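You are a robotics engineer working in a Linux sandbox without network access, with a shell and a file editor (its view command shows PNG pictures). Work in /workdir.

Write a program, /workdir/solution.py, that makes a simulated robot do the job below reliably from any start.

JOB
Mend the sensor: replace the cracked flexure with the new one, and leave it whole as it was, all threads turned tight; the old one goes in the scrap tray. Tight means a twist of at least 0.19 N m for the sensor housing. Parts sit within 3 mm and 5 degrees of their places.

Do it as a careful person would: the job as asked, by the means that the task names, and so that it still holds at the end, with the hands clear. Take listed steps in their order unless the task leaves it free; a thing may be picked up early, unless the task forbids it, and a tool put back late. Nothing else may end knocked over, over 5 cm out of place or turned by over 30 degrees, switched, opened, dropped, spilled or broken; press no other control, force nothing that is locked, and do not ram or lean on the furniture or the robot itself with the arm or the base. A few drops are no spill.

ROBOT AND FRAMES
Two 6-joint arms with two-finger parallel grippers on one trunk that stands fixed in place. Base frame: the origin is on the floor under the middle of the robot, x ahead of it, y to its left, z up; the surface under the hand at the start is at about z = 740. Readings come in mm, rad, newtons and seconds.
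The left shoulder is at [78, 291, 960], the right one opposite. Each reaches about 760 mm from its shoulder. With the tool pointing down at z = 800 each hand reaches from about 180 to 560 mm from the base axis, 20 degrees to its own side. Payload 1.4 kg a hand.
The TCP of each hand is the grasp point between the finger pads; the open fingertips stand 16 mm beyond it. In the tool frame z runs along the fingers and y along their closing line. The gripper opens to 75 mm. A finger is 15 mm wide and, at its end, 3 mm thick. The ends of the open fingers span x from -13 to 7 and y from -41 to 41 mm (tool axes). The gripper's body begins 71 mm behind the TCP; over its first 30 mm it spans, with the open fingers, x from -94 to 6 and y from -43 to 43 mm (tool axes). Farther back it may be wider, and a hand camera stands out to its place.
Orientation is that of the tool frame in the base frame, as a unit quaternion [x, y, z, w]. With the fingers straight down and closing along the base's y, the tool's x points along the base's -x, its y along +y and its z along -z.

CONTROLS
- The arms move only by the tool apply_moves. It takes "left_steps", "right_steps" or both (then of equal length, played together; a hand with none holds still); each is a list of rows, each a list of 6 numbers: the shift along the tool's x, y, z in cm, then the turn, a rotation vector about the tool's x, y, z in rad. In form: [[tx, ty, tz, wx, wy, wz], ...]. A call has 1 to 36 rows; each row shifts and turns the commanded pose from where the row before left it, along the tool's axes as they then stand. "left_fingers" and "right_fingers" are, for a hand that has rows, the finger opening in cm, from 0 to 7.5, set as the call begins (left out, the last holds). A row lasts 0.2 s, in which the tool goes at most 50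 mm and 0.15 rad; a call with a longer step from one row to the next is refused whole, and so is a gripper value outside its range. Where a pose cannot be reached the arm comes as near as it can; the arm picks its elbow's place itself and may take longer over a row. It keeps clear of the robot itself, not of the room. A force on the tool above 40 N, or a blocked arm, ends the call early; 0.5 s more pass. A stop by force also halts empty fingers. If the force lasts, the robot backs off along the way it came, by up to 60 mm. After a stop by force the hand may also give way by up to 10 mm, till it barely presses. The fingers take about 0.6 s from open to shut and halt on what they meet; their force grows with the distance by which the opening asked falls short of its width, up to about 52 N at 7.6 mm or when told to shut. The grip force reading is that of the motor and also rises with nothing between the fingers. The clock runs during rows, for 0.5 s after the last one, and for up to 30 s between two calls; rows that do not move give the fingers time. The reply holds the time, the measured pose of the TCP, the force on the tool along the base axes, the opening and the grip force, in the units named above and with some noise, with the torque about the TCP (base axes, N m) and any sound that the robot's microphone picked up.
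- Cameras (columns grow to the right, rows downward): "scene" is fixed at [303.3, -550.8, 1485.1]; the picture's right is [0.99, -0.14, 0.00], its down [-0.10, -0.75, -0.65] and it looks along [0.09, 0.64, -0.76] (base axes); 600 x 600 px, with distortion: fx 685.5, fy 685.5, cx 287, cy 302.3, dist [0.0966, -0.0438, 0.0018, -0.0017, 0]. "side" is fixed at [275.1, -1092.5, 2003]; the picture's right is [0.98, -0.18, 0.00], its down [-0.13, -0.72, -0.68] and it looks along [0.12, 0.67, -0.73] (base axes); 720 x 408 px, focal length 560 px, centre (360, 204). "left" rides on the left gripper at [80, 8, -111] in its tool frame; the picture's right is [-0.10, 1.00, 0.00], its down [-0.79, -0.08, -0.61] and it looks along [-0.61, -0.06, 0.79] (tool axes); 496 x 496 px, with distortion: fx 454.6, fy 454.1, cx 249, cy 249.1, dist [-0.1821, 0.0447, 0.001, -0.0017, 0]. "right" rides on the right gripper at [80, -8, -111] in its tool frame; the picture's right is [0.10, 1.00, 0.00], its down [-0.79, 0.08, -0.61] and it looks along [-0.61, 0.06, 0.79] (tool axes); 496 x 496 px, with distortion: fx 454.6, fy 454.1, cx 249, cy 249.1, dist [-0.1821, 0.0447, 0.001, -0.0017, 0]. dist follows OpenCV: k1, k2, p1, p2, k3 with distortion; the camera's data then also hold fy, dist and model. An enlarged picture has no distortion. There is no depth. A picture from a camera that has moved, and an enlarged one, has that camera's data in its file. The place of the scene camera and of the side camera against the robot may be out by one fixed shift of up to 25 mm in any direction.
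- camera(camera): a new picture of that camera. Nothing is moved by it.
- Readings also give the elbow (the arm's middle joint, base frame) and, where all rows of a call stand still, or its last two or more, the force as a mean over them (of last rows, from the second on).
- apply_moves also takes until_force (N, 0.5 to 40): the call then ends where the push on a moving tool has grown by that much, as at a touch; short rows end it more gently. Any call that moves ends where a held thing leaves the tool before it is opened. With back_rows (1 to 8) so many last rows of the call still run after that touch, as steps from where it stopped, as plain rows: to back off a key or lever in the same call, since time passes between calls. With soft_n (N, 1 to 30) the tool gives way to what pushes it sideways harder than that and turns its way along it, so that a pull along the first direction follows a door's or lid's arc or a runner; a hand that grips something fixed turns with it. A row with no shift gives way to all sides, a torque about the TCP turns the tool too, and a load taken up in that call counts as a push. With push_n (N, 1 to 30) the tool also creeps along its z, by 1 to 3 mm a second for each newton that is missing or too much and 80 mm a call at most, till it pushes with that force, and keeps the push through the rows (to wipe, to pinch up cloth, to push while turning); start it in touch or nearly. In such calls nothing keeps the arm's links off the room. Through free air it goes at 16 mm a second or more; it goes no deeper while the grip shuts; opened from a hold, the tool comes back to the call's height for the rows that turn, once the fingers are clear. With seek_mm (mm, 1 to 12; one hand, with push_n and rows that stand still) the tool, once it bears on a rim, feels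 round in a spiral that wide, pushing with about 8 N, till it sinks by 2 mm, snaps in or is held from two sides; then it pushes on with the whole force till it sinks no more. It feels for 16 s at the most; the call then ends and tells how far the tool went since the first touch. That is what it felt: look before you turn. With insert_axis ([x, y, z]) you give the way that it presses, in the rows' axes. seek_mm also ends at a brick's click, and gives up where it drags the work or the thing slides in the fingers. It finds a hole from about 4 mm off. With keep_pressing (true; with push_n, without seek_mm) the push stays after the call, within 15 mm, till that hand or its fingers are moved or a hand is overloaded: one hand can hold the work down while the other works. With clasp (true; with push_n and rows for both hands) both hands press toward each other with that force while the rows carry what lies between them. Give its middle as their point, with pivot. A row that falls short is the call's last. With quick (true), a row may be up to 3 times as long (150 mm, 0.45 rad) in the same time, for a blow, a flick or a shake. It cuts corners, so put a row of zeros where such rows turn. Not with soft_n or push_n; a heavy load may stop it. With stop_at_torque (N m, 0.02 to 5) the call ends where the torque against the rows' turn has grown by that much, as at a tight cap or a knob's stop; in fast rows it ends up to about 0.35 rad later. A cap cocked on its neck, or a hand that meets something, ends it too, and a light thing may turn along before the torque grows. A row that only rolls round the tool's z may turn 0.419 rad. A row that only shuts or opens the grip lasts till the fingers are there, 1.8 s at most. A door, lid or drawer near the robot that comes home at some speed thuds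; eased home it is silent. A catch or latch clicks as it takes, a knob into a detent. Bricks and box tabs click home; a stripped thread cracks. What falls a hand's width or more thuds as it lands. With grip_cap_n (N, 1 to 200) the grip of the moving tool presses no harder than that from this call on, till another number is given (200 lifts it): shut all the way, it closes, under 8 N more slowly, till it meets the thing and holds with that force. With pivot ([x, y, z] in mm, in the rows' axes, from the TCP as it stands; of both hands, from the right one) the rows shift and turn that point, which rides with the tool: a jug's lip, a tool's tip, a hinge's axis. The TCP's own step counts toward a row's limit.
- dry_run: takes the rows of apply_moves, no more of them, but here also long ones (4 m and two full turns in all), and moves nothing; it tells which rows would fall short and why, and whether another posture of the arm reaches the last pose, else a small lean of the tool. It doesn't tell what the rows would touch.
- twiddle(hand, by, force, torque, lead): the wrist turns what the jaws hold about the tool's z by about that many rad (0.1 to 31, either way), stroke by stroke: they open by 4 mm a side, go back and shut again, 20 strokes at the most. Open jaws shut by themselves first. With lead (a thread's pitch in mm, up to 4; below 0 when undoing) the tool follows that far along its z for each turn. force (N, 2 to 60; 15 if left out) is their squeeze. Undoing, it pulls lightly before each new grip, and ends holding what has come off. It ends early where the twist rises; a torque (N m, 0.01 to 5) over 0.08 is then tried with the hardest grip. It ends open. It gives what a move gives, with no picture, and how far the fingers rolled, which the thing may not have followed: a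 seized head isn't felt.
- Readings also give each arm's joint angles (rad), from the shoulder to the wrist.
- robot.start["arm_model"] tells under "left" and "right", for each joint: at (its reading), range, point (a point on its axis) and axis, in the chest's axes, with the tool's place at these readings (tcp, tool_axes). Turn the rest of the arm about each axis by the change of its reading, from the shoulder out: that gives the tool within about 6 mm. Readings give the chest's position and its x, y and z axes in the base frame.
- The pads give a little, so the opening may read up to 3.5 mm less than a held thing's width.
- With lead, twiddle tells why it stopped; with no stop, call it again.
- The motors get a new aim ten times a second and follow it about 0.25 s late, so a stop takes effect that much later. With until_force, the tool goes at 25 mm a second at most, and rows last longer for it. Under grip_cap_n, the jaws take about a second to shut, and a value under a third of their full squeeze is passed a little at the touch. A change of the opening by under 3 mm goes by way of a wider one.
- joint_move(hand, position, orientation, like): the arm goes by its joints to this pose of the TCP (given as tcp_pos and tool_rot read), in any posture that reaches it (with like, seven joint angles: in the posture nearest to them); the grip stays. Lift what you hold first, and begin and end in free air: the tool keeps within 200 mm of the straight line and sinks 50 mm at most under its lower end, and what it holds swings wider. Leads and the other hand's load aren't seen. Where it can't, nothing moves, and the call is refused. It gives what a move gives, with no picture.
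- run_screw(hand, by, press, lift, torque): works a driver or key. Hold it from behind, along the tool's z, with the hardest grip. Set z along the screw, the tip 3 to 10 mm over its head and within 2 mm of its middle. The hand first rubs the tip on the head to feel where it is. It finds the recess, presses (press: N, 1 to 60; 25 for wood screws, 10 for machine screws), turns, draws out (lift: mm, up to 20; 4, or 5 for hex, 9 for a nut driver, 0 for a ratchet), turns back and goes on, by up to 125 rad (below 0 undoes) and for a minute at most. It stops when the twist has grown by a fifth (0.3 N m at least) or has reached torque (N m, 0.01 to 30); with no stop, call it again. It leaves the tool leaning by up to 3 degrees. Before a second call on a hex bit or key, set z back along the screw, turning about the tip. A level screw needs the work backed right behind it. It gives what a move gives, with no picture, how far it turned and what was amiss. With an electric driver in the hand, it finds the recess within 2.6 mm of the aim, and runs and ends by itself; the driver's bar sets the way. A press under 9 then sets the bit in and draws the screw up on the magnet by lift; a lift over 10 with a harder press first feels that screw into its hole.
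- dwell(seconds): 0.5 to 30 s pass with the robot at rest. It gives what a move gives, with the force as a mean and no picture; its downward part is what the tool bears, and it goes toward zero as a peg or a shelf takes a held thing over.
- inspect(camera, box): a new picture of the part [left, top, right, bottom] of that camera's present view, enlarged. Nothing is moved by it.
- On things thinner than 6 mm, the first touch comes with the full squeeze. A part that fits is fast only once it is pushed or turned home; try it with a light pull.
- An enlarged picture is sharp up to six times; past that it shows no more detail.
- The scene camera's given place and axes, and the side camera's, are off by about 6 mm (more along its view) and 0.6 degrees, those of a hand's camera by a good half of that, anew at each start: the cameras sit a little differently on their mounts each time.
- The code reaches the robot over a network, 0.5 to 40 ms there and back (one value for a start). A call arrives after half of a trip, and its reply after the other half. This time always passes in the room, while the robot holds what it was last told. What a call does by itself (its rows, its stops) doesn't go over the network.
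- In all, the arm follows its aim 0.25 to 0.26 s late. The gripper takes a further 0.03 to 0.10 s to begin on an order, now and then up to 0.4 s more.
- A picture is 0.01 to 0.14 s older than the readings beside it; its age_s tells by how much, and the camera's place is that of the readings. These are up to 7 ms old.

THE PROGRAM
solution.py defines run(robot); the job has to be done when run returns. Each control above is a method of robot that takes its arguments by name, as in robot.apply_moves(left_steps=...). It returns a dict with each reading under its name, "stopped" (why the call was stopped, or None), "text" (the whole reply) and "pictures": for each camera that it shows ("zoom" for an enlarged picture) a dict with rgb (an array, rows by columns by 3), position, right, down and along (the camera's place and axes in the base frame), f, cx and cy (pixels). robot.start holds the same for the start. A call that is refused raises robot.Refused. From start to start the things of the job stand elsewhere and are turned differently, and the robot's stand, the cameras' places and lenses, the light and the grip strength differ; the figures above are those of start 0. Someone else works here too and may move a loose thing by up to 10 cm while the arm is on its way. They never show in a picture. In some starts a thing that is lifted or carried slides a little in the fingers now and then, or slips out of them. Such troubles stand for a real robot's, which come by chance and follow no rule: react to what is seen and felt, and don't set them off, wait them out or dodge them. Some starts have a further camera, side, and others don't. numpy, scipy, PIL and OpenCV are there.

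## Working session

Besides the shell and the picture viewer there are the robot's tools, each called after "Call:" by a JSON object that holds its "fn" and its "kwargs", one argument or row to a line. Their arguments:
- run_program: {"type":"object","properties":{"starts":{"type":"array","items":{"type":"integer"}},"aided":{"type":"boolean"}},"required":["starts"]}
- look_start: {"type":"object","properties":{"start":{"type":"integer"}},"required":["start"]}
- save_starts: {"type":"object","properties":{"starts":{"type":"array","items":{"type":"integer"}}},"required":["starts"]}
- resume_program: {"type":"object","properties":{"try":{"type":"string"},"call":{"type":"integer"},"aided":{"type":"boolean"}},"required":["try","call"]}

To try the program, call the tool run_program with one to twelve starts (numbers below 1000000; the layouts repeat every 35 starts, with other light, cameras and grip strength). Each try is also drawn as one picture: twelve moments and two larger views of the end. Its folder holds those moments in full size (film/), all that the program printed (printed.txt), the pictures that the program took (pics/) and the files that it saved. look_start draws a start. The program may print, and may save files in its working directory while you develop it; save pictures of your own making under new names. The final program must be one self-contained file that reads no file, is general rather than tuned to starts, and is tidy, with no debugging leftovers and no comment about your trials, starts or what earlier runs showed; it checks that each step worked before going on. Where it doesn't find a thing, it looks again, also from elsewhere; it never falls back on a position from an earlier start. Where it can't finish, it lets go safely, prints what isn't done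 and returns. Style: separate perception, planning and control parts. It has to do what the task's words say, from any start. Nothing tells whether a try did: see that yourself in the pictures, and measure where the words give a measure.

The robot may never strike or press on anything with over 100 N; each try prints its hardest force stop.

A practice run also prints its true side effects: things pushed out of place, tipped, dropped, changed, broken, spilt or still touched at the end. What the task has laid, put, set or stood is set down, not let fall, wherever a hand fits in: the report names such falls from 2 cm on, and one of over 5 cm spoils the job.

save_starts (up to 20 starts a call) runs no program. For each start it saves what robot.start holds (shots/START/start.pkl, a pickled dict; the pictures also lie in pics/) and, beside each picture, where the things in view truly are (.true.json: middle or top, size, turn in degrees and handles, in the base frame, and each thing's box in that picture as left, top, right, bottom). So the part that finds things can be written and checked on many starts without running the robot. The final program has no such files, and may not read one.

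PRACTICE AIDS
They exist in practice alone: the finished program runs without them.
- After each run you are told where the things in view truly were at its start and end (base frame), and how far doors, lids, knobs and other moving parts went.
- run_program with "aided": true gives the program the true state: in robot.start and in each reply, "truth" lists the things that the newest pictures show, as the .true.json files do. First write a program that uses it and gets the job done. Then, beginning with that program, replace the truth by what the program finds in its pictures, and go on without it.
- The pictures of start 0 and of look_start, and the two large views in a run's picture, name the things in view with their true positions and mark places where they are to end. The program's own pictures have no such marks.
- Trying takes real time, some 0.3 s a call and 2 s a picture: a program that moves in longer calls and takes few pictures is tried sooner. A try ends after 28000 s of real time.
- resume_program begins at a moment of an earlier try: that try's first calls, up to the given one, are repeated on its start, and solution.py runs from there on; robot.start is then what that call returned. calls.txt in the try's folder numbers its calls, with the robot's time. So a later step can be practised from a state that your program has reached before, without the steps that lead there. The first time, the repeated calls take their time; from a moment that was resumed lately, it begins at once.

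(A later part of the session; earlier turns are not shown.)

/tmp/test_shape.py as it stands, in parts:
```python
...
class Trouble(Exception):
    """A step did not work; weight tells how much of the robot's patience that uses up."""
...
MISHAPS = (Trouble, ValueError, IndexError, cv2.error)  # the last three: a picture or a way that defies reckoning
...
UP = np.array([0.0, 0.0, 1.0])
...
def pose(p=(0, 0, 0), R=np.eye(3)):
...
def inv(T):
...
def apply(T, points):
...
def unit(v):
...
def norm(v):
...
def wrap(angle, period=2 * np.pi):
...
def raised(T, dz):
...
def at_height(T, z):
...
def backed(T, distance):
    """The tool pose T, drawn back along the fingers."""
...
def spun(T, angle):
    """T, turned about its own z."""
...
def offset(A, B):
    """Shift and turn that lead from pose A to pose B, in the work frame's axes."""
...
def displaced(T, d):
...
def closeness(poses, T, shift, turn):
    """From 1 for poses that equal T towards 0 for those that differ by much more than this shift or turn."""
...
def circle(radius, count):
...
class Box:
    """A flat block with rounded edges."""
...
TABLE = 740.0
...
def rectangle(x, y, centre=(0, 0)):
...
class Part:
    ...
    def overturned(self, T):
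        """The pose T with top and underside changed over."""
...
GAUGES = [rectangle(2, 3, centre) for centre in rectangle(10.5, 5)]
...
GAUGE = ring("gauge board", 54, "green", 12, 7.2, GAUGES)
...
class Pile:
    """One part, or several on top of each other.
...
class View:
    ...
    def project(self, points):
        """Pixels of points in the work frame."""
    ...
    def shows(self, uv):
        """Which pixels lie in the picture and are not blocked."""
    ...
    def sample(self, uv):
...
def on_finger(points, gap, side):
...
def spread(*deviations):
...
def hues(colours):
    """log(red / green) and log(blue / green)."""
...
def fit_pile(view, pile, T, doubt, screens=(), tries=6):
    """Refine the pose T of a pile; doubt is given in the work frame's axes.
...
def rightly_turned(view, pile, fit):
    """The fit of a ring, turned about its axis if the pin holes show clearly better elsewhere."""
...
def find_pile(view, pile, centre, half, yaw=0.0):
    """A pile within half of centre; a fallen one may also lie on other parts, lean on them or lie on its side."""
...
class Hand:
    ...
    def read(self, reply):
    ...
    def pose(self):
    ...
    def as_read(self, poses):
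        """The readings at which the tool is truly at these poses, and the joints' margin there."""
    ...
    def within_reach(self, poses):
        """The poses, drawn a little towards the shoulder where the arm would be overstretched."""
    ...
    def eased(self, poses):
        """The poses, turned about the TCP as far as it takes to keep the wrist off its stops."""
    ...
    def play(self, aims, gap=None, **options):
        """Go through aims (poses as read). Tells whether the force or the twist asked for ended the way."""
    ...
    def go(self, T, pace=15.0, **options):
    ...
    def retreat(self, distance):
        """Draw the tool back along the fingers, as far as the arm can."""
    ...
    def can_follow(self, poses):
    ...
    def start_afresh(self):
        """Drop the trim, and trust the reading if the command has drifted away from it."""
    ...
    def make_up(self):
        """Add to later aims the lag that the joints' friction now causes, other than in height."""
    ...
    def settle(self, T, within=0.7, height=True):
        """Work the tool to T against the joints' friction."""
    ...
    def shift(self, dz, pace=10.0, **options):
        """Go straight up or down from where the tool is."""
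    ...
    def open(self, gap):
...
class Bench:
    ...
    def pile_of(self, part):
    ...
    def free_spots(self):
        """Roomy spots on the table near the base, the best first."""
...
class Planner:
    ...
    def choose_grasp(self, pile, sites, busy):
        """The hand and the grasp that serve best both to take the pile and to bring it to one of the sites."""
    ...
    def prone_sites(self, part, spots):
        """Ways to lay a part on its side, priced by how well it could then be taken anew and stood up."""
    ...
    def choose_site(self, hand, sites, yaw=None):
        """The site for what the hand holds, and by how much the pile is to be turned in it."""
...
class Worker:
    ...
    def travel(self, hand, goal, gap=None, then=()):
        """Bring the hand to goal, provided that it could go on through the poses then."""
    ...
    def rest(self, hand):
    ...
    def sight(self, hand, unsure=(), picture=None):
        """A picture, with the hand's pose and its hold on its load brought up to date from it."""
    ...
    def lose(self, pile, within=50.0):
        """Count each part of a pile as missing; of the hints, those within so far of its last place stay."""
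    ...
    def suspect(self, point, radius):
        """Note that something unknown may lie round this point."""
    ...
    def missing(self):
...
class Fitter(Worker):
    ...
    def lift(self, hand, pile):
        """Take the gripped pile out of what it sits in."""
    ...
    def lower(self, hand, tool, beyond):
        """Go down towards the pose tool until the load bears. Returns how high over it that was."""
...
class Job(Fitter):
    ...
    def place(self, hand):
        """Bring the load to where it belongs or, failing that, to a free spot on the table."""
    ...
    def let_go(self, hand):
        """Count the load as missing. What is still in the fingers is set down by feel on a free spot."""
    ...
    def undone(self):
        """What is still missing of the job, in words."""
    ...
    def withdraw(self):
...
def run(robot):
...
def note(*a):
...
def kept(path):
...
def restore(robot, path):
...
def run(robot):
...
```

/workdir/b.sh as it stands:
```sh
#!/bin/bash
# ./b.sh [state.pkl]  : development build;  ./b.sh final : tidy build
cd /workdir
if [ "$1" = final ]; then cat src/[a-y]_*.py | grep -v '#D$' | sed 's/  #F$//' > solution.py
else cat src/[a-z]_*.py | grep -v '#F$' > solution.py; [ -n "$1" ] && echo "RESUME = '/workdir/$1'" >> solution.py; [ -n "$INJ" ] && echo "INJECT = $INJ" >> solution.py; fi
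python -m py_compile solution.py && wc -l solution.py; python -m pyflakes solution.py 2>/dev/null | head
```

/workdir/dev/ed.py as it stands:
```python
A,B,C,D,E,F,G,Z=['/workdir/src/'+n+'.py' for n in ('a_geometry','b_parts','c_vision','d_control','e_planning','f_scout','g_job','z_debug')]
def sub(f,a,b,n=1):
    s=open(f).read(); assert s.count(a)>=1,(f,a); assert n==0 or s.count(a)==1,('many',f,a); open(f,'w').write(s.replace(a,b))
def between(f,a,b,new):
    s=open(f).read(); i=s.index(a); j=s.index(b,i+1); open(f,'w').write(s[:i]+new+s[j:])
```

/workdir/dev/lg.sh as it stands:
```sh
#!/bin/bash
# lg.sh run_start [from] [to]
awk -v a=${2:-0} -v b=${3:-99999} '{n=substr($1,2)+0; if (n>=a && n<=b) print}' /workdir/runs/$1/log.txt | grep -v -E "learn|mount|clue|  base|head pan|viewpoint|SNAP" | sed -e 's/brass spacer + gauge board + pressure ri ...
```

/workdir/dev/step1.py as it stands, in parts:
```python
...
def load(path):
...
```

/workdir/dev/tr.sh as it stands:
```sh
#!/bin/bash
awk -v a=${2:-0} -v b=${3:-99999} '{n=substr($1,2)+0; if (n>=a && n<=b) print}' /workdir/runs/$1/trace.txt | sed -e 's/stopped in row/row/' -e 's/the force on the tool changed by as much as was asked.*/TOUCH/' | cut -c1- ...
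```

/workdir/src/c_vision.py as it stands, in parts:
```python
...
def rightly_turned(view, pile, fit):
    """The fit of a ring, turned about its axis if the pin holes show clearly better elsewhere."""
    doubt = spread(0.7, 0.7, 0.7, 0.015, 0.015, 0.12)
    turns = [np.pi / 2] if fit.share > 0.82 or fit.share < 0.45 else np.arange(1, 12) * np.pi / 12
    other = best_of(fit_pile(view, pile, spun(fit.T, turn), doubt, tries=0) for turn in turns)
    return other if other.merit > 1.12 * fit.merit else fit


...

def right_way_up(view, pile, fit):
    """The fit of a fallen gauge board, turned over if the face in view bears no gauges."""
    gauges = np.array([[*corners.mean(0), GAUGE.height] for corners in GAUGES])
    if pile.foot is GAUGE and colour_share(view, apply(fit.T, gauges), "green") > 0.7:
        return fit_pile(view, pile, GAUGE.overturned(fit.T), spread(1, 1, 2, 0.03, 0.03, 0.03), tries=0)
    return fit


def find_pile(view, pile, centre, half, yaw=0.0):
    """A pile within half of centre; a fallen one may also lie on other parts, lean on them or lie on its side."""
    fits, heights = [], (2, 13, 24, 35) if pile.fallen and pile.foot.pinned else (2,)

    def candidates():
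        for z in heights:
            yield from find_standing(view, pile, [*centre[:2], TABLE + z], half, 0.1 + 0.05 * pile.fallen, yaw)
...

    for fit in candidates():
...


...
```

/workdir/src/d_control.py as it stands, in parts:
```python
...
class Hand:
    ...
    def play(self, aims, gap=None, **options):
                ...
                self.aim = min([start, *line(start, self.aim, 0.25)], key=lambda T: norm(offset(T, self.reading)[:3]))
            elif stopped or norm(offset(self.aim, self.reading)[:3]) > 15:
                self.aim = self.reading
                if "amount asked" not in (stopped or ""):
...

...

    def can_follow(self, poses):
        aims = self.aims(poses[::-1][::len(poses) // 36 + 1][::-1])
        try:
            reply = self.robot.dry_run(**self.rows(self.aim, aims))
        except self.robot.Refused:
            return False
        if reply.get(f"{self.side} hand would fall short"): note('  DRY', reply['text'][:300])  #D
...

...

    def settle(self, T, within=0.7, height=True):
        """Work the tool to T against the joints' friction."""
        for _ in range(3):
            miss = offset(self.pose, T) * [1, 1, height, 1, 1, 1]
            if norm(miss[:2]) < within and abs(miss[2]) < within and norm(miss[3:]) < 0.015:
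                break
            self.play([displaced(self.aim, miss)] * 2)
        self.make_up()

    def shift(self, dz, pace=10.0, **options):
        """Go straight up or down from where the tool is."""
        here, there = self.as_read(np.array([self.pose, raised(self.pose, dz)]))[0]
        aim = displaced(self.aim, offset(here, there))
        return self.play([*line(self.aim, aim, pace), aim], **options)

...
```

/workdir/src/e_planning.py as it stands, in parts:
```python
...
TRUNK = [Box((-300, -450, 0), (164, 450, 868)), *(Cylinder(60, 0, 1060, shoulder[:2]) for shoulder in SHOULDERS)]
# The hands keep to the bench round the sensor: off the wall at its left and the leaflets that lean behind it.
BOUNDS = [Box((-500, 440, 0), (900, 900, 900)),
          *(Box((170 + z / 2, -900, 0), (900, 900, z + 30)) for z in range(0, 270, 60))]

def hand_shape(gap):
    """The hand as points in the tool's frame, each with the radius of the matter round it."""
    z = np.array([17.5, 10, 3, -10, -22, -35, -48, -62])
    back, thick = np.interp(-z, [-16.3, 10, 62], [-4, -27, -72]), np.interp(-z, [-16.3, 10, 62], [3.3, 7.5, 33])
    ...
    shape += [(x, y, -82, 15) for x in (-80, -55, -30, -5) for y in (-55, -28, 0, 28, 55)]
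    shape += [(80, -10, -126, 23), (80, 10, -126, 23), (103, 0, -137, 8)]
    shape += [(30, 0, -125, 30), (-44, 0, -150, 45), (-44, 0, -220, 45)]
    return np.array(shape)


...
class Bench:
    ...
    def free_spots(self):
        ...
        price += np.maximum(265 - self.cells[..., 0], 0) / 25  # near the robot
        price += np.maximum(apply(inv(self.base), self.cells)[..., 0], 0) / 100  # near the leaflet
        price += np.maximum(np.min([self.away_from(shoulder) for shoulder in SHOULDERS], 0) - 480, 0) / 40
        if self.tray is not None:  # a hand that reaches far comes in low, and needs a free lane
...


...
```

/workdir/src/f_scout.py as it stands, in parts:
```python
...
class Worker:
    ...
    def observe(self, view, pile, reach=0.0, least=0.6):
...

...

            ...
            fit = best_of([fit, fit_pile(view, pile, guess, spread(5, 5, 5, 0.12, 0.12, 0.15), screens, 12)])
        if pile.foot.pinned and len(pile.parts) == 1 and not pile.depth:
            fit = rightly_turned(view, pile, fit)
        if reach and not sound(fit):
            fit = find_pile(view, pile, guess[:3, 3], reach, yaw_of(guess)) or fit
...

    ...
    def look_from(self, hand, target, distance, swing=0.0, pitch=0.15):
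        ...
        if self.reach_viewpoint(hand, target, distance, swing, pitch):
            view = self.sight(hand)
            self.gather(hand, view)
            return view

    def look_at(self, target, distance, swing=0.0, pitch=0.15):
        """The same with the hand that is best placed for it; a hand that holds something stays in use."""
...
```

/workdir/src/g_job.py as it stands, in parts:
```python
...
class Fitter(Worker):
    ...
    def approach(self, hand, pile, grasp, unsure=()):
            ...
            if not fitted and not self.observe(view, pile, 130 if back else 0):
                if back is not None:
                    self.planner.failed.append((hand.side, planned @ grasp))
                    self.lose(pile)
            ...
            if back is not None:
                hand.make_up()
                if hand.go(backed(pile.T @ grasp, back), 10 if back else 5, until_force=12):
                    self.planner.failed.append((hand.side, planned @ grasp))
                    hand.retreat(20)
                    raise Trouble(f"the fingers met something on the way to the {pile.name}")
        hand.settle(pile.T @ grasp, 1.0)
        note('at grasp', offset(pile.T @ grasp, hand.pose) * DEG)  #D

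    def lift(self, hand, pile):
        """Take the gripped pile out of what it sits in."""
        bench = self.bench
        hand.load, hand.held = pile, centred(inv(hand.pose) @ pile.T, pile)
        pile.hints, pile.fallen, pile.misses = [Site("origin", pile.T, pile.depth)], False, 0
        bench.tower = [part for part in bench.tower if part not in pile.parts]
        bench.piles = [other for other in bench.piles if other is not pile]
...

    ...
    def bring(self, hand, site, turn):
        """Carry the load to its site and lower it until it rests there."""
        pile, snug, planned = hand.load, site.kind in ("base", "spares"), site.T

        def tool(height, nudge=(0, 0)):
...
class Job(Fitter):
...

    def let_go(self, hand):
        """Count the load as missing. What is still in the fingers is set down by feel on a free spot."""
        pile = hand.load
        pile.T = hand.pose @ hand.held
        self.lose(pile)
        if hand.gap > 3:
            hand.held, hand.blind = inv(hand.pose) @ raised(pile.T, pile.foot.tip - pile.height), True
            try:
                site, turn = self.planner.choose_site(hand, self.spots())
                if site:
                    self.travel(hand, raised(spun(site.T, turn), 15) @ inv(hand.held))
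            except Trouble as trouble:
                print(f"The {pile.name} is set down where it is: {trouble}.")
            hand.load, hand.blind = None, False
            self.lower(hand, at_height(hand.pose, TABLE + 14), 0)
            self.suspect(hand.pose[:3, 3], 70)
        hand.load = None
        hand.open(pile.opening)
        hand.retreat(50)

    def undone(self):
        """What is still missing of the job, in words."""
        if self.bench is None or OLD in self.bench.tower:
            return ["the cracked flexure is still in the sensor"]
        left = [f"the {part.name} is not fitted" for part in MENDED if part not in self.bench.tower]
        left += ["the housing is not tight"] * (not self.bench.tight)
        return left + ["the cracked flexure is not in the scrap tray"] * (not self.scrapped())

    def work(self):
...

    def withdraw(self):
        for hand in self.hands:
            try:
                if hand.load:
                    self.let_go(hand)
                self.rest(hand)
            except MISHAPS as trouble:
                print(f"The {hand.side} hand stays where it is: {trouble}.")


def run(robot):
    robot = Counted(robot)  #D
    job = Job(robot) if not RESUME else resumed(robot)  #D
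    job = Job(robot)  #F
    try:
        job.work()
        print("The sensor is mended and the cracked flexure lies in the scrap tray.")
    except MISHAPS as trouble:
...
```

```bash
cd /workdir; W=170 dev/tr.sh 035_start106 155 168; W=170 dev/lg.sh 035_start106 150 170;  W=170 dev/tr.sh 035_start107 62 70;  W=170 dev/tr.sh 037_start116 272 279
```

```text
[155 293s] l n=35 fingers=6.6 p=[ 273.9 -149.8  826.7] lag=[ 3.9  2.4 -1.   0.4 -0.3  0.5] yaw=-150 F=[1.2, -2.2, 0.6] T=[0.06, 0.04, 0.02] gap=66.2  
[157 296s] l n=6 l_force=12 p=[ 248.7 -164.9  794.4] lag=[ 4.9  1.2  0.1  0.1 -0.5  0.3] yaw=-151 F=[-1.3, 1.5, 1.4] T=[0.04, -0.06, -0.03] gap=66.2  
[159 298s] l n=7 l_force=12 p=[ 234.7 -171.2  772.7] lag=[ 5.3  1.6  2.6 -0.1 -0.5 -0.1] yaw=-150 F=[0.2, -0.5, 2.8] T=[0.1, 0.17, -0.09] gap=66.2  
[161 299s] l n=2  p=[ 234.5 -171.   772.5] lag=[ 5.7  2.3  4.7 -0.2 -0.4 -0.8] yaw=-150 F=[-1.7, 7.1, 2.0] T=[-0.08, 0.13, -0.12] gap=66.2  
[162 300s] l n=2  p=[ 234.5 -171.   772.5] lag=[ 6.1  3.   6.9 -0.3 -0.4 -1.4] yaw=-150 F=[-1.3, 5.7, 2.1] T=[-0.04, 0.14, -0.13] gap=66.2  
[163 301s] l n=2  p=[ 234.5 -171.   772.5] lag=[ 6.6  3.8  9.  -0.4 -0.3 -2.1] yaw=-150 F=[-2.0, 5.9, 2.1] T=[-0.06, 0.12, -0.09] gap=66.2  
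[164 303s] l n=5 p_cap_n=40 fingers=0 p=[ 234.3 -171.8  771.1] lag=[ 6.4  3.   7.6 -0.4 -0.1 -2.1] yaw=-150 F=[-2.5, 5.5, 0.3] T=[-0.01, -0.04, -0.01] gap=49.2  
[165 304s] l n=5 l_force=15 p=[ 234.5 -169.5  783.4] lag=[ 6.6  5.2  2.9  0.2  0.1 -2.1] yaw=-150 F=[1.1, -1.2, -3.2] T=[-0.02, 0.0, 0.05] gap=49.2  
[168 311s] l n=29  p=[363.8  -0.8 865.1] lag=[-2.7 -1.  -0.2 -0.1  0.7 -0.3] yaw=20 F=[2.2, -3.6, -2.0] T=[0.01, 0.02, -0.02] gap=49.2  
[150] lowered 0.65 [ 1.45 -0.56 0.65 -0.03 -0.6 -0.26]
[153] observe OLD 0.94 238 [ 0.52 -0.48 -0.58 0.85 -0.74 -0.58] 
[153] === STEP [] [('NEW', ([ 231.7, -175.2, 747.3])), ('stylus', ([ 342.5, -185. , 748. ])), ('housing', ([287.9, 129.3, 742.7])), ('STACK', ([ 452.4, -113.1, 739.2])), 
[153] grasp NEW 3.86 left 31.51
[156] observe NEW 0.79 202 [-3.03 0.19 2.09 0.14 0.19 0.06] 
[158] observe NEW 0.85 217 [-0.38 -0.2 -0.52 0.06 0.05 0.64] 
[160] observe NEW 0.85 217 [-0.19 -0.23 0.25 0.08 -0.04 0.47] 
[163] at grasp [ 0.41 0.74 2.12 -0.11 0.06 -0.67]
[166] hold NEW 0.86 195 [ 0.03 0.07 -0.07 -0.24 -0.04 -0.17]
[166] === STEP [] [('stylus', ([ 342.5, -185. , 748. ])), ('housing', ([287.9, 129.3, 742.7])), ('STACK', ([ 452.4, -113.1, 739.2])), ('OLD', ([435.8, 165.1, 743.4]))] ['
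[166] site NEW 1.59 ('base', ([381.57, 5.82, 772. ]), (3.141592653589793))
[169] hold NEW 0.91 206 [-0.08 -0.11 -0.03 -0.49 -0.06 -0.61]
[63 94s] r n=6 l_force=12 p=[469.9 -12.9 840.3] lag=[-0.6 -1.2 -0.4 -0.   0.5 -0.5] yaw=-36 F=[-4.9, -3.9, -0.7] T=[0.04, 0.06, 0.0] gap=75.0  
[65 96s] r n=7 l_force=12 p=[478.9 -21.3 813.7] lag=[ 0.  -2.6 -0.7 -0.2  0.5 -0.4] yaw=-35 F=[-7.5, -5.0, 0.4] T=[0.01, 0.0, -0.01] gap=75.0  
[67 98s] r n=2  p=[478.2 -20.8 812.6] lag=[-0.  -3.5 -2.6 -0.3  0.3 -0.3] yaw=-35 F=[2.8, 2.5, -0.7] T=[-0.01, -0.02, 0.0] gap=75.0  
[68 98s] r n=2  p=[480.5 -18.6 818. ] lag=[ 2.3 -2.3  1.  -0.1  0.  -0.2] yaw=-35 F=[4.9, 3.2, -0.3] T=[-0.03, -0.03, 0.01] gap=75.0  
[69 100s] r n=2  p=[475.9 -20.8 810.8] lag=[-0.1 -3.1 -2.5 -0.4  0.5  0.1] yaw=-35 F=[6.1, 5.0, -1.5] T=[-0.08, 0.02, 0.02] gap=75.0  
[70 102s] r n=5 p_cap_n=45 fingers=0 p=[477.1 -18.5 811.3] lag=[ 1.1 -0.8 -2.   0.1  0.  -0.2] yaw=-35 F=[5.8, 5.3, -0.4] T=[-0.41, 0.53, -0.1] gap=57.3  
[273 496s] l n=7 l_force=12 p=[418.1 -66.5 816.3] lag=[ 3.4  1.9  1.1  0.2 -0.1  1.4] yaw=-29 F=[-5.1, 4.7, 1.1] T=[0.03, 0.01, 0.04] gap=33.6  
[275 497s] l n=2  p=[418.  -68.6 815.2] lag=[ 4.3  1.6  0.8  0.3 -0.   1.4] yaw=-29 F=[-1.6, 1.4, 1.5] T=[0.05, 0.01, 0.01] gap=33.6  
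[276 498s] l n=2  p=[417.3 -69.5 815.2] lag=[4.5 0.4 0.6 0.4 0.  1.3] yaw=-29 F=[0.2, -1.2, 1.9] T=[0.07, 0.03, 0.04] gap=33.6  
[277 499s] l n=2  p=[415.4 -67.5 811.9] lag=[ 2.9  1.2 -3.1  0.4  0.1  1.2] yaw=-29 F=[5.4, -5.9, 0.7] T=[0.03, -0.02, 0.02] gap=33.6  
[278 501s] l n=5 p_cap_n=40 fingers=0 p=[415.6 -68.6 813.7] lag=[ 3.1  0.1 -1.3  0.3 -0.   1.2] yaw=-29 F=[-0.3, 0.3, -0.4] T=[-0.02, 0.01, -0.02] gap=16.8  
[279 504s] l n=11 l_force=15 p=[415.9 -67.7 858.2] lag=[ 3.3  1.  -3.8  0.3 -0.   1.2] yaw=-29 F=[0.4, 0.0, -3.0] T=[-0.01, 0.01, 0.02] gap=16.8  
```

```bash
cd /workdir; cp -r src src_039; cat > /tmp/e.py <<'EOF'
exec(open('/workdir/dev/ed.py').read())
between(C,'def right_way_up(','def find_pile(','''def bears_gauges(view, T, z):
    """Whether the face of the gauge board at height z shows the gauges; None if the picture leaves that open."""
    def tints(points):
        return hues(view.sample(view.project(apply(T, points))))

    spots = np.array([np.c_[corners.mean(0) + rectangle(1, 1.5), [z] * 4] for corners in GAUGES])
    if not view.shows(view.project(apply(T, circle(16, 24) + z * UP))).all():
        return None
    beside = (tints(spots * [1.45, 1, 1])[0] + tints(spots * [1, 2.3, 1])[0]) / 2
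    if ((tints(spots)[0] - beside).mean(1) > 0.12).sum() > 2:
        return True
    red, blue = tints(circle(11.6, 48)[None] + z * UP)
    glaring = np.median(red) > -0.35 or np.median(blue) > -0.2
    return None if glaring or np.ptp(np.percentile(red, (30, 90))) > 0.17 else False


def right_way_up(view, pile, fit):
    """The fit of a pile; that of a lone gauge board is turned over if the face in view is plainly the other one."""
    way = unit(apply(inv(fit.T), view.place[:3, 3]) - GAUGE.middle)
    top = bool(way[2] > 0)
    if pile.parts == [GAUGE] and abs(way[2]) > 0.3 and bears_gauges(view, fit.T, top * GAUGE.height) is (not top):
        return fit_pile(view, pile, GAUGE.overturned(fit.T), spread(1, 1, 2, 0.03, 0.03, 0.03), tries=0)
    return fit


''')
sub(F,'''        if pile.foot.pinned and len(pile.parts) == 1 and not pile.depth:
            fit = rightly_turned(view, pile, fit)
''','''        if pile.foot.pinned and len(pile.parts) == 1 and not pile.depth:
            fit = right_way_up(view, pile, rightly_turned(view, pile, fit))
''')
between(D,'    def settle(','    def shift(','''    def settle(self, T, within=0.7, height=True):
        """Work the tool to T against the joints' friction, but against nothing stronger."""
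        last = np.zeros(6)
        for _ in range(3):
            miss = offset(self.pose, T) * [1, 1, height, 1, 1, 1]
            aim = displaced(self.aim, miss * (0.5 if miss[:3] @ last[:3] < 0 else 1.0))
            there = norm(miss[:2]) < within and abs(miss[2]) < within and norm(miss[3:]) < 0.015
            if there or norm(offset(self.reading, aim)[:3]) > 12:
                break
            self.play([aim] * 2)
            last = miss
        self.make_up()

''')
between(D,'    def can_follow(','        try:\n            reply = self.robot.dry_run','''    def can_follow(self, poses):
        """Ask the robot about a way; of a long one, about evenly spread poses and those nearest to the limits."""
        poses = np.array(poses)
        spaced = np.linspace(0, len(poses) - 1, 30).astype(int)
        aims = self.aims(poses[np.union1d(spaced, np.argsort(self.as_read(poses)[1])[:6])])
''')
between(E,'    z = np.array([17.5, 10, 3','    shape += [(80, -10','''    z = np.array([17.5, 10, 3, -10, -22, -35, -45, -62])
    back = np.interp(-z, [-16.3, 10, 35, 45], [-4, -27, -58, -94])
    thick = np.interp(-z, [-16.3, 10, 62], [3.3, 7.5, 33])
    finger = np.vstack([np.c_[0 * z + 6, 0 * z, z], np.c_[0 * z + 6, thick, z], np.c_[back, 0 * z, z],
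                        np.c_[back / 2, thick / 2, z]])
    shape = [(*point, 0) for side in (-1, 1) for point in on_finger(finger, gap, side)]
    shape += [(-86, y, -53, 9) for y in (-36, -12, 12, 36)]
    shape += [(x, y, -82, 15) for x in (-80, -55, -30, -5) for y in (-55, -28, 0, 28, 55)]
''')
sub(E,"(-44, 0, -150, 45), (-44, 0, -220, 45)]","(-44, 0, -150, 45), (-44, 0, -220, 45), (-100, 0, -180, 38)]")
sub(E,'''# The hands keep to the bench round the sensor: off the wall at its left and the leaflets that lean behind it.
BOUNDS = [Box((-500, 440, 0), (900, 900, 900)),
''','''# The hands keep to the bench round the sensor: off the wall at its left, the other work at its right,
# and the leaflets that lean behind it.
BOUNDS = [Box((-500, 440, 0), (900, 900, 900)), Box((-500, -900, 0), (900, -290, 50)),
''')
sub(E,'''        price += np.maximum(apply(inv(self.base), self.cells)[..., 0], 0) / 100  # near the leaflet
''','''        behind, left, _ = np.moveaxis(apply(inv(self.base), self.cells), -1, 0)
        price += np.maximum(behind, 0) / 100 + np.maximum(-left - 190, 0) / 15  # near the leaflet or the other work
''')
between(G,'            if back is not None:\n                hand.make_up()','    def lift(','''            hand.make_up()
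            if back is None:
                hand.settle(pile.T @ grasp, 1.0)
                note('at grasp', offset(pile.T @ grasp, hand.pose) * DEG)  #D
                held_up = norm(offset(hand.pose, pile.T @ grasp)[:3]) > 5
            else:
                held_up = hand.go(backed(pile.T @ grasp, back), 10 if back else 5, until_force=12)
            if held_up:
                self.planner.failed.append((hand.side, planned @ grasp))
                hand.start_afresh()
                hand.retreat(20)
                raise Trouble(f"the fingers met something on the way to the {pile.name}")

''')
between(G,'    def let_go(','    def undone(','''    def let_go(self, hand):
        """Count the load as missing. What is still in the fingers is set down by feel first."""
        pile = hand.load
        pile.T = hand.pose @ hand.held
        self.lose(pile)
        if hand.gap > 3:
            hand.held, hand.blind = inv(hand.pose) @ raised(pile.T, pile.foot.tip - pile.height), True
            for stage in (self.carry_to_spot, self.feel_for_table):
                try:
                    stage(hand)
                except Trouble as trouble:
                    print(f"While setting down the {pile.name}: {trouble}.")
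            self.suspect(hand.pose[:3, 3], 70)
        hand.load, hand.blind = None, False
        hand.open(pile.opening)
        hand.retreat(50)

    def carry_to_spot(self, hand):
        site, turn = self.planner.choose_site(hand, self.spots())
        if site:
            self.travel(hand, raised(spun(site.T, turn), 15) @ inv(hand.held))

    def feel_for_table(self, hand):
        hand.load = None
        hand.start_afresh()
        self.lower(hand, hand.eased(hand.within_reach(at_height(hand.pose, TABLE + 14)[None]))[0], 0)

''')
between(G,'    def withdraw(','def run(robot)','''    def withdraw(self):
        """Leave both hands empty and clear of the bench."""
        for hand in self.hands:
            for attempt in range(3):
                try:
                    if hand.load:
                        self.let_go(hand)
                    if attempt:
                        hand.start_afresh()
                        hand.retreat(40)
                    self.rest(hand)
                    break
                except MISHAPS as trouble:
                    print(f"The {hand.side} hand has not come to its rest: {trouble}.")


''')
EOF
python /tmp/e.py; ./b.sh; cat > dev/gtest2.py <<'EOF'
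exec(open('/workdir/dev/lib.py').read())
res=pickle.load(open('/workdir/dev/gset.pkl','rb')); out={True:[],False:[],None:[]}
for k,(p,T,sh) in enumerate(res):
    v,m=kept(p); way=unit(apply(inv(T),v.place[:3,3])-GAUGE.middle)
    out[bears_gauges(v,T,12*(way[2]>0)) if abs(way[2])>.3 else None].append(k)
print(out)
EOF
python dev/gtest2.py
```

```text
2550 solution.py
{True: [9, 10, 11, 12, 13, 14, 15, 16, 18, 19, 20, 21, 22, 24, 25, 26, 27, 28, 29, 30, 31, 32, 33, 35, 36, 37, 38, 39, 40, 44, 45, 46, 47, 48, 49, 50, 51, 52, 53, 54, 55, 56, 57, 58, 59, 60, 62, 63, 64, 65, 67, 68, 69, 70, 71, 73, 74, 75, 76, 77, 79, 83, 86, 87, 88, 89, 90, 91, 92, 93, 95, 96, 97, 98, 99, 101, 102, 103, 104, 105, 106, 121, 122, 124, 125], False: [1, 2, 4, 5, 6, 7, 8, 109, 110, 111, 112, 113, 114, 116, 117, 118, 119, 120], None: [0, 3, 17, 23, 34, 41, 42, 43, 61, 66, 72, 78, 80, 81, 82, 84, 85, 94, 100, 107, 108, 115, 123, 126, 127, 128, 129, 130, 131, 132, 133, 134, 135, 136, 137]}
```

```bash
cd /workdir; ./b.sh runs/039_start126/states/130.pkl; ls runs/039_start126/states | tr '\n' ' '; sed -n '128,132p' runs/039_start126/calls.txt | cut -c1-120
```

```text
2551 solution.py
0.pkl 111.pkl 118.pkl 130.pkl 143.pkl 151.pkl 173.pkl 181.pkl 20.pkl 200.pkl 232.pkl 247.pkl 255.pkl 270.pkl 282.pkl 293.pkl 31.pkl 310.pkl 317.pkl 332.pkl 335.pkl 338.pkl 341.pkl 344.pkl 352.pkl 360.pkl 371.pkl 381.pkl 395.pkl 404.pkl 419.pkl 42.pkl 430.pkl 441.pkl 449.pkl 473.pkl 482.pkl 486.pkl 496.pkl 503.pkl 516.pkl 91.pkl 99.pkl 128 268.3 s dry_run
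129 271.0 s apply_moves
130 271.1 s camera
131 279.5 s dry_run
132 281.3 s apply_moves
```

Call:
{"fn": "resume_program", "kwargs": {
  "try": "039_start126",
  "call": 130
}}

```text
start 126: the program ran to its end; ended at 752 s after 296 calls; force stops 0; side effects: none; picture: runs/042_start126/film.png
truly, at the start (base frame, mm): new flexure middle [273.0, 57.0, 746.0], turned -34.0 degrees; stylus middle [375.0, 90.0, 821.0], turned -90.0 degrees; sensor housing middle [375.0, 90.0, 793.0], turned -90.0 degrees; scrap tray top [387.0, 271.0, 744.0], turned -56.0 degrees; long lens middle [465.0, -310.0, 774.0], turned -90.0 degrees; lens cap middle [385.0, -312.0, 752.0], turned -90.0 degrees; ring light middle [380.0, -232.0, 752.0], turned -90.0 degrees; spacer middle [310.0, -315.0, 761.0], turned -90.0 degrees; camera middle [465.0, -232.0, 766.0], turned -90.0 degrees; grey projector board middle [340.0, -270.0, 748.0], turned -90.0 degrees; diffuser ring middle [292.0, -232.0, 751.0], turned -90.0 degrees; knurled nut middle [255.0, -315.0, 754.0], turned -90.0 degrees; marker ball middle [200.0, -290.0, 761.0], turned -90.0 degrees; face plate middle [470.0, -520.0, 760.0], turned -90.0 degrees; camera head base middle [325.0, -520.0, 772.0], turned -90.0 degrees; face plate rest middle [470.0, -520.0, 748.0], turned -90.0 degrees
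truly, at the end (base frame, mm): new flexure middle [375.0, 91.0, 778.0], turned 90.0 degrees; stylus middle [376.0, 90.0, 821.0], turned -41.0 degrees; sensor housing middle [375.0, 90.0, 793.0], turned -35.0 degrees; cracked flexure middle [388.0, 271.0, 750.0], turned -125.0 degrees; scrap tray top [387.0, 271.0, 744.0], turned -56.0 degrees; spacer middle [310.0, -315.0, 761.0], turned -90.0 degrees; long lens middle [465.0, -310.0, 774.0], turned -90.0 degrees; lens cap middle [385.0, -312.0, 752.0], turned -90.0 degrees; knurled nut middle [255.0, -315.0, 754.0], turned -90.0 degrees; diffuser ring middle [292.0, -232.0, 751.0], turned -90.0 degrees; grey projector board middle [340.0, -270.0, 748.0], turned -90.0 degrees; ring light middle [380.0, -232.0, 752.0], turned -90.0 degrees; marker ball middle [200.0, -290.0, 761.0], turned -90.0 degrees; pattern projector middle [210.0, -225.0, 771.0], turned -90.0 degrees; scrap tray middle [387.0, 271.0, 752.0], turned -56.0 degrees; camera middle [465.0, -232.0, 766.0], turned -90.0 degrees
Trying again: no hand can take the gauge board.
Trying again: the fingers met something on the way to the brass spacer.
Trying again: the left hand was stopped: it fell short.
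The sensor is mended and the cracked flexure lies in the scrap tray.
```

```bash
cd /workdir; ./b.sh; W=200 dev/lg.sh 042_start126 130 330 | grep -v -E "  site|lowered|  hold" | head -70; grep -n -B3 -A2 "out of reach" runs/042_start126/trace.txt | cut -c1-260
```

```text
2550 solution.py
[130] === STEP ['OLD'] [('NEW', ([260.3, 57.7, 740.2])), ('stylus', ([363.6, -77.5, 747.8])), ('housing', ([293.8, 194.7, 740.3])), ('C', ([484.6, 140.7, 751.8])), ('G', ([481.8, 122.7, 748.2])), ('S'
[130] grasp C 100.00 None None
[130] grasp C 3.83 left 20.05
[133] observe C 0.83 90 [ 1.98 -0.87 -0.26 0.89 -0.74 -0.71] 
[135] observe C 0.74 87 [ 0.21 1.19 -0.17 0.42 -0.03 0.49] 
[137] observe C 0.75 95 [ 0.86 0.53 -0.06 -1.01 -1.19 0. ] 
[140] at grasp [ 0.6 0.42 0.97 0.01 -0.28 -0.15]
[143] hold C 0.76 126 [-0.98 0.03 -2.78 -0.86 0.81 -0.51]
[143] === STEP ['OLD'] [('NEW', ([260.3, 57.7, 740.2])), ('stylus', ([363.6, -77.5, 747.8])), ('housing', ([293.8, 194.7, 740.3])), ('G', ([481.8, 122.7, 748.2])), ('S', ([419.6, 116.6, 751.7]))] ['C'
[143] site C 100.00 None
[143] site C 3.48 ('table', ([334.46, 396.46, 740. ]), (0.5235987755982988))
[146] hold C 0.85 141 [ 0.24 -0.01 -0.3 -0.3 0.24 -0.24]
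[151] observe C 0.80 153 [ 0.63 -0.66 1.21 0.61 -0.61 0.53] 
[151] === STEP ['OLD'] [('NEW', ([260.3, 57.7, 740.2])), ('stylus', ([363.6, -77.5, 747.8])), ('housing', ([293.8, 194.7, 740.3])), ('G', ([481.8, 122.7, 748.2])), ('S', ([419.6, 116.6, 751.7])), ('C'
[151] grasp S 100.00 None None
[160] grasp S 4.43 left 31.51
[163] observe S 0.77 146 [-0.62 0.09 0.29 -0.13 1.13 -0.47] 
[165] observe S 0.74 136 [-0.1 0.01 -0. -0.12 0.2 0.49] 
[167] observe S 0.73 133 [-0.06 -0.08 -0.17 0.01 0.09 0.25] 
[169] at grasp [ 0.29 -0.15 -0.14 -0.14 0. -0.12]
[172] hold S 0.72 123 [-0.3 0.06 -0.35 -0.23 -1.75 -0.23]
[172] === STEP ['OLD'] [('NEW', ([260.3, 57.7, 740.2])), ('stylus', ([363.6, -77.5, 747.8])), ('housing', ([293.8, 194.7, 740.3])), ('G', ([481.8, 122.7, 748.2])), ('C', ([335.3, 397.2, 743.2]))] ['S'
[172] site S 100.00 None
[172] site S 3.22 ('table', ([474.46, -63.54, 740. ]), (0.3490658503988659))
[175] hold S 0.80 136 [ 0.15 -0.16 0.16 -0.24 -0.32 -0.64]
[180] observe S 0.87 167 [-1.14 -2.92 0.93 -0.55 -0.4 -1.8 ] 
[180] === STEP ['OLD'] [('NEW', ([260.3, 57.7, 740.2])), ('stylus', ([363.6, -77.5, 747.8])), ('housing', ([293.8, 194.7, 740.3])), ('G', ([481.8, 122.7, 748.2])), ('C', ([335.3, 397.2, 743.2])), ('S'
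[180] grasp G 100.00 None None
[192] grasp G 100.00 None None
[192] grasp G 100.00 None None
[192] grasp G 100.00 None None
[192] !!! TROUBLE no hand can take the G 
[192] === STEP ['OLD'] [('NEW', ([260.3, 57.7, 740.2])), ('stylus', ([363.6, -77.5, 747.8])), ('housing', ([293.8, 194.7, 740.3])), ('C', ([335.3, 397.2, 743.2])), ('S', ([475. , -67.8, 742.6])), ('G'
[198] observe G 0.80 171 [-1.53 0.89 1.5 1.25 -0.21 0.51] 
[198] === STEP ['OLD'] [('NEW', ([260.3, 57.7, 740.2])), ('stylus', ([363.6, -77.5, 747.8])), ('housing', ([293.8, 194.7, 740.3])), ('C', ([335.3, 397.2, 743.2])), ('S', ([475. , -67.8, 742.6])), ('G'
[198] grasp OLD 0.93 left 11.46
[206] at grasp [ 0.78 0.33 -0.25 0.07 -0.06 -0.21]
[209] hold OLD 0.96 209 [-0.49 -0.13 -0.12 0.02 -0.18 0.42]
[209] === STEP [] [('NEW', ([260.3, 57.7, 740.2])), ('stylus', ([363.6, -77.5, 747.8])), ('housing', ([293.8, 194.7, 740.3])), ('C', ([335.3, 397.2, 743.2])), ('S', ([475. , -67.8, 742.6])), ('G', ([4
[209] site OLD 0.31 ('tray', ([387.79, 269.81, 743.36]), (5.061454830783556))
[212] hold OLD 0.97 212 [-0.06 0.01 0.16 0.14 0.01 0.31]
[212] site tray 1.00 70 [-1.41 -1.99 0.65 0.08 -0.24 0.2 ]
[217] observe OLD 0.96 244 [ 0.69 0.36 0.25 0.16 -0.75 1.18] 
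[217] === STEP [] [('NEW', ([260.3, 57.7, 740.2])), ('stylus', ([363.6, -77.5, 747.8])), ('housing', ([293.8, 194.7, 740.3])), ('C', ([335.3, 397.2, 743.2])), ('S', ([475. , -67.8, 742.6])), ('G', ([4
[217] grasp NEW 1.44 left 20.05
[220] observe NEW 0.92 233 [ 0.18 -1.25 -1.03 0.12 -0.05 -0.14] 
[222] observe NEW 0.96 245 [ 0.23 -0.12 -0.03 -0.22 -0.23 0.44] 
[224] observe NEW 0.92 233 [-0.12 -0.32 -0.4 -0.33 0.01 0.19] 
[225] at grasp [-0.83 -0.43 -0.55 0.13 0.13 -0.12]
[228] hold NEW 0.96 213 [-0. 0.05 -0.47 0.02 0. -0.04]
[228] === STEP [] [('stylus', ([363.6, -77.5, 747.8])), ('housing', ([293.8, 194.7, 740.3])), ('C', ([335.3, 397.2, 743.2])), ('S', ([475. , -67.8, 742.6])), ('G', ([479.2, 124.3, 738.3])), ('OLD', ([
[228] site NEW 1.35 ('base', ([364.46, 86.46, 772. ]), (3.141592653589793))
[231] hold NEW 0.94 206 [ 0.13 -0.19 -0.27 0.16 -0.09 0.23]
[233] hold NEW 0.93 205 [ 0.07 0.01 -0.17 -0.05 -0.11 0.01]
[238] observe NEW 0.90 229 [-0.22 0.31 0.74 0.43 -0.22 0.22] 
[238] seated NEW [ -0.58 0.4 0.73 0.32 0.49 -179.46]
[238] === STEP ['NEW'] [('stylus', ([363.6, -77.5, 747.8])), ('housing', ([293.8, 194.7, 740.3])), ('C', ([335.3, 397.2, 743.2])), ('S', ([475. , -67.8, 742.6])), ('G', ([479.2, 124.3, 738.3])), ('OLD
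[238] grasp S 0.96 left 20.05
[241] observe S 0.90 172 [-1.57 0.38 -1.57 0.35 -0.05 1.21] 
[243] observe S 0.89 170 [ 0.49 1.26 0.42 -0.16 0.15 -0.62] 
[245] observe S 0.86 165 [ 0.87 2.05 0.83 0.2 -0.01 0.92] 
[248] at grasp [ 2.06 -2.59 4.34 -0.18 -0.6 -0.09]
[249] !!! TROUBLE the fingers met something on the way to the S 
[249] === STEP ['NEW'] [('stylus', ([363.6, -77.5, 747.8])), ('housing', ([293.8, 194.7, 740.3])), ('C', ([335.3, 397.2, 743.2])), ('S', ([474.8, -64.1, 742.3])), ('G', ([479.2, 124.3, 738.3])), ('OLD
[249] grasp S 2.54 left 20.05
[252] observe S 0.82 158 [ 0.86 -2.1 -0.35 -0.29 -0.32 -0.54] 
[254] observe S 0.79 152 [-2.4 -0.98 -0.5 -0.14 0.15 -0.16] 
[256] observe S 0.83 158 [-0.83 0.41 0.61 -0.13 0.51 -0.12] 
[256] at grasp [ 0.32 -0.69 0.04 0.05 -0.46 -0.23]
[259] hold S 0.77 128 [ 0.16 -0.02 -0.2 0.16 -0.03 0.8 ]
85-[283 499s] l n=5 l_force=15 p=[473.4 124.7 775.7] lag=[ 0.2  0.8 -2.9 -0.1 -0.1 -0.4] yaw=8 F=[2.3, -1.5, -2.0] T=[0.0, -0.03, -0.03] gap=48.8  
86-[286 503s] l n=13  p=[358.3  97.5 864.7] lag=[ 1.1  1.1 -2.   0.3 -0.1  0.7] yaw=-52 F=[3.0, -1.0, -0.5] T=[0.0, -0.03, 0.05] gap=48.8  
87-[288 505s] l n=4  p=[359.1  92.4 848.9] lag=[-0.4  1.3 -0.4  0.   0.1  0.1] yaw=-54 F=[0.6, -0.3, 0.2] T=[0.04, 0.04, -0.04] gap=48.8  
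88:[290 510s] l n=27  p=[364.3  85.  844.6] lag=[-2.6  2.5  3.   0.5 -0.1 85.1] yaw=-148 F=[-4.0, 1.9, -0.2] T=[-0.05, 0.02, 0.03] gap=48.8  left hand out of reach, approached as far as the arm can: row 15 (row 15: joint 6 at its end (1 is at the shoulder); sh
89:[291 510s] l n=12  p=[364.4  84.5 845. ] lag=[ -6.2   6.2   3.4   0.   -1.2 169.9] yaw=-148 F=[-4.1, 3.2, -0.8] T=[-0.03, -0.02, 0.01] gap=48.8  left hand out of reach, approached as far as the arm can: row 1 (row 1: joint 6 at its end (1 is at the shoulder
90-[292 512s] l n=14 l_force=8 p=[359.9  86.3 834.4] lag=[-11.2   8.6  25.4   1.7  -0.9 118.9] yaw=-116 F=[-3.9, 1.6, 0.6] T=[0.0, 0.0, 0.05] gap=48.8 stopped in row 7 (left hand): the force on the tool changed by as much as was asked; the commanded pose now l
91-[293 514s] l n=19 l_force=10 p=[356.9  84.6 834.5] lag=[-13.6   6.9  25.5   1.6  -0.1 129.8] yaw=-105 F=[-4.0, 2.0, 0.1] T=[0.02, -0.04, 0.05] gap=48.8 stopped in row 5 (left hand): the force on the tool changed by as much as was asked; the commanded pose n
```

```bash
cd /workdir; W=200 dev/tr.sh 042_start126 239 250; W=200 dev/lg.sh 042_start126 270 330 | grep -v -E "  site|STEP"; ls runs/042_start126/dbg | grep -E "^02(8[0-9]|9[0-9])"
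```

```text
[240 442s] l n=13 fingers=6.2 p=[450.2 -50.5 832.4] lag=[ 1.   0.9  1.2 -0.1 -0.3  0.3] yaw=-32 F=[-6.3, 5.7, 0.8] T=[0.0, -0.05, 0.03] gap=62.5  
[242 444s] l n=6 l_force=12 p=[459.3 -57.9 791.4] lag=[ 0.   2.7  0.9 -0.3 -0.2 -0.3] yaw=-31 F=[-6.0, 6.3, 1.2] T=[-0.01, 0.01, -0.02] gap=62.5  
[244 446s] l n=7 l_force=12 p=[470.1 -64.9 766.4] lag=[ 0.6  1.3  1.7 -0.3 -0.3  0. ] yaw=-31 F=[-6.6, 4.8, 1.5] T=[0.01, -0.03, -0.01] gap=62.5  
[246 448s] l n=2  p=[469.4 -60.2 762.9] lag=[-0.5  2.6 -1.1 -0.1  0.1 -0.3] yaw=-31 F=[3.8, -4.1, -0.3] T=[-0.01, 0.0, -0.02] gap=62.5  
[247 448s] l n=2  p=[468.6 -60.3 763. ] lag=[-1.8  3.2 -2.4  0.3 -0.1 -0.4] yaw=-31 F=[6.5, -5.5, -1.0] T=[0.04, 0.05, -0.07] gap=62.5  
[248 449s] l n=2  p=[472.4 -64.1 770. ] lag=[ 0.4  0.8  1.9  0.1 -0.7 -0.5] yaw=-30 F=[-5.2, 5.1, 2.6] T=[-0.01, -0.06, -0.04] gap=62.5  
[249 451s] l n=4  p=[465.5 -58.4 785.7] lag=[-0.7  2.  -2.9  0.   0.1 -0.1] yaw=-31 F=[6.6, -4.9, -1.7] T=[0.0, 0.02, -0.04] gap=62.5  
[272] observe S 0.74 143 [ 0.2 -0.64 -0.69 -1.74 -0.9 1.76] 
[272] seated S [ 0.75 0.33 1.01 -1.62 -1.01 1.84]
[272] grasp G 0.45 left 20.05
[275] observe G 0.80 171 [ 2.54 1.61 -0.83 -0.36 -0.52 0.33] 
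[277] observe G 0.74 158 [ 0.53 -0.22 -0.06 -0.58 -0.64 0.1 ] 
[279] observe G 0.77 163 [-1.96 -0.23 1.4 0.21 0.59 0.29] 
[281] at grasp [-0.68 0.51 -0.26 -0.22 0.32 -0.21]
[284] hold G 0.79 142 [ 0.09 -0.22 0. 0.36 -0.35 -0.22]
[284] site G 0.32 ('base', ([364.46, 86.46, 794. ]), (0.0))
[287] hold G 0.77 137 [ 0.04 -0.12 -0.28 -0.26 1.26 -0.68]
[289] hold G 0.84 151 [ 0.1 -0.13 -0.15 -62.34 -0.29 -167.76]
[290] TEXT left hand out of reach, approached as far as the arm can: row 15 (row 15: joint 6 at its end (1 is at the shoulder); short by 1.0 mm and 0.122 rad)
[291] TEXT left hand out of reach, approached as far as the arm can: row 1 (row 1: joint 6 at its end (1 is at the shoulder); short by 2.0 mm and 0.122 rad)
[294] lowered 18.79 [-13.88 0.89 18.79 -1.55 2.09 139.48]
[295] !!! TROUBLE the left hand was stopped: it fell short 
[298] hold G 0.81 145 [-0.12 0.22 0.07 -0.22 -0.29 -1.01]
[298] site G 0.21 ('base', ([364.46, 86.46, 794. ]), (3.141592653589793))
[301] hold G 0.82 146 [ 0. -0.14 0.17 0.08 0.19 -0. ]
[303] hold G 0.80 144 [ 0.05 -0.01 -0.06 0.05 0.06 -0.13]
[307] lowered -0.52 [ 0.63 -0.66 -0.52 -0.31 -0.09 0.21]
[310] observe G 0.78 167 [ 0.32 -0.24 -0.3 -0.27 0.06 -0.39] 
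[310] seated G [ 1.01 -1.01 -0.79 -0.05 0.92 179.83]
[310] grasp C 0.22 left 11.46
[313] observe C 0.81 156 [-0.14 -2.32 -1.95 -0.34 0.21 0.44] 
[315] observe C 0.86 164 [ 0.33 -0.07 -0.74 -0.65 -0.19 -0.18] 
[317] observe C 0.83 159 [-0.5 0.41 0.25 0.14 0.29 0.29] 
[318] at grasp [-0.16 -0.57 -0.73 -0.2 0.05 -0.02]
[321] hold C 0.85 138 [-0.32 -0.1 -0.37 -0.07 -0.55 0.25]
[321] site C 0.18 ('base', ([364.46, 86.46, 806. ]), (0.0))
[324] hold C 0.86 138 [ 0.07 0.02 -0.24 0.16 0.31 -0.81]
[326] hold C 0.86 138 [ 0.07 -0. -0.13 0.21 0.1 0.14]
0284_087_held.jpg
0284_088_nobase.jpg
0287_089_held.jpg
0287_090_base.jpg
0289_091_held.jpg
0289_092_base.jpg
0296_093_recover.jpg
0298_094_held.jpg
0298_095_base.jpg
```

```bash
cd /workdir; cat > /tmp/e.py <<'EOF'
exec(open('/workdir/dev/ed.py').read())
sub(C,"else np.arange(1, 12) * np.pi / 12","else wrap(np.arange(1, 12) * np.pi / 12, np.pi)")
sub(D,'''        for _ in range(3):
            miss = offset(self.pose, T) * [1, 1, height, 1, 1, 1]''','''        for slack in (1, 1, 1, 2, 3, 3):
            miss = offset(self.pose, T) * [1, 1, height, 1, 1, 1]''')
sub(D,"there = norm(miss[:2]) < within and abs(miss[2]) < within and norm(miss[3:]) < 0.015","there = max(norm(miss[:2]), abs(miss[2])) < slack * within and norm(miss[3:]) < slack * 0.015")
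sub(D,'''            elif stopped or norm(offset(self.aim, self.reading)[:3]) > 15:
''','''            elif stopped or closeness(self.aim[None], self.reading, 15, 0.7)[0] < 1 / np.e:
''')
sub(G,'''        pile, snug, planned = hand.load, site.kind in ("base", "spares"), site.T
''','''        pile, snug, planned, held = hand.load, site.kind in ("base", "spares"), site.T, hand.held
''')
sub(G,'''            view = self.sight(hand)
            if site.kind in ("tray", "spares"):
''','''            view = self.sight(hand)
            if norm(offset(held, hand.held)[3:]) > 0.3:
                raise Trouble(f"the {pile.name} has turned in the fingers")
            if site.kind in ("tray", "spares"):
''')
EOF
python /tmp/e.py; ./b.sh; cat > dev/flip.py <<'EOF'
exec(open('/workdir/dev/lib.py').read())
note=lambda *a: None
job=restore(None,sys.argv[1]); b=job.bench; P=job.planner; P.failed=[]
g=b.pile_of(GAUGE)
if g is None or len(g.parts)>1: g=Pile([GAUGE],None); b.piles.append(g)
g.T=None; g.hints=[]; g.fallen=True
places=[s.T for s in b.free_spots()[:8]]+[b.base@pose([x,y,0]) for x,y in ((110,30),(-95,0),(60,-110))]
for T in places:
    g.T=T@GAUGE.overturned(np.eye(4)); t=time.time()
    spots=b.free_spots(); sites=P.prone_sites(GAUGE,spots[:5])
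    L=[]; note=lambda *a: L.append(a)
    hand,grasp=P.choose_grasp(g,sites,None)
    print(T[:2,3].round(),'best prone price',round(sites[0].price,1),'total',L[-1][2:],round(time.time()-t))
EOF
python dev/flip.py runs/042_start126/states/198.pkl
```

```text
2552 solution.py
[254. 296.] best prone price 7.9 total (100.0, None, None) 10
[474. 401.] best prone price 7.8 total (100.0, None, None) 7
[209. 131.] best prone price 7.5 total (100.0, None, None) 9
[419. 406.] best prone price 8.0 total (100.0, None, None) 11
[459.  56.] best prone price 7.5 total (100.0, None, None) 14
[194.  11.] best prone price 10.3 total (100.0, None, None) 12
[ 549. -129.] best prone price 10.3 total (100.0, None, None) 12
[204. 211.] best prone price 10.3 total (100.0, None, None) 11
[476. 112.] best prone price 7.5 total (100.0, None, None) 13
[270.  91.] best prone price 10.3 total (100.0, None, None) 12
[420. -26.] best prone price 10.3 total (100.0, None, None) 11
```

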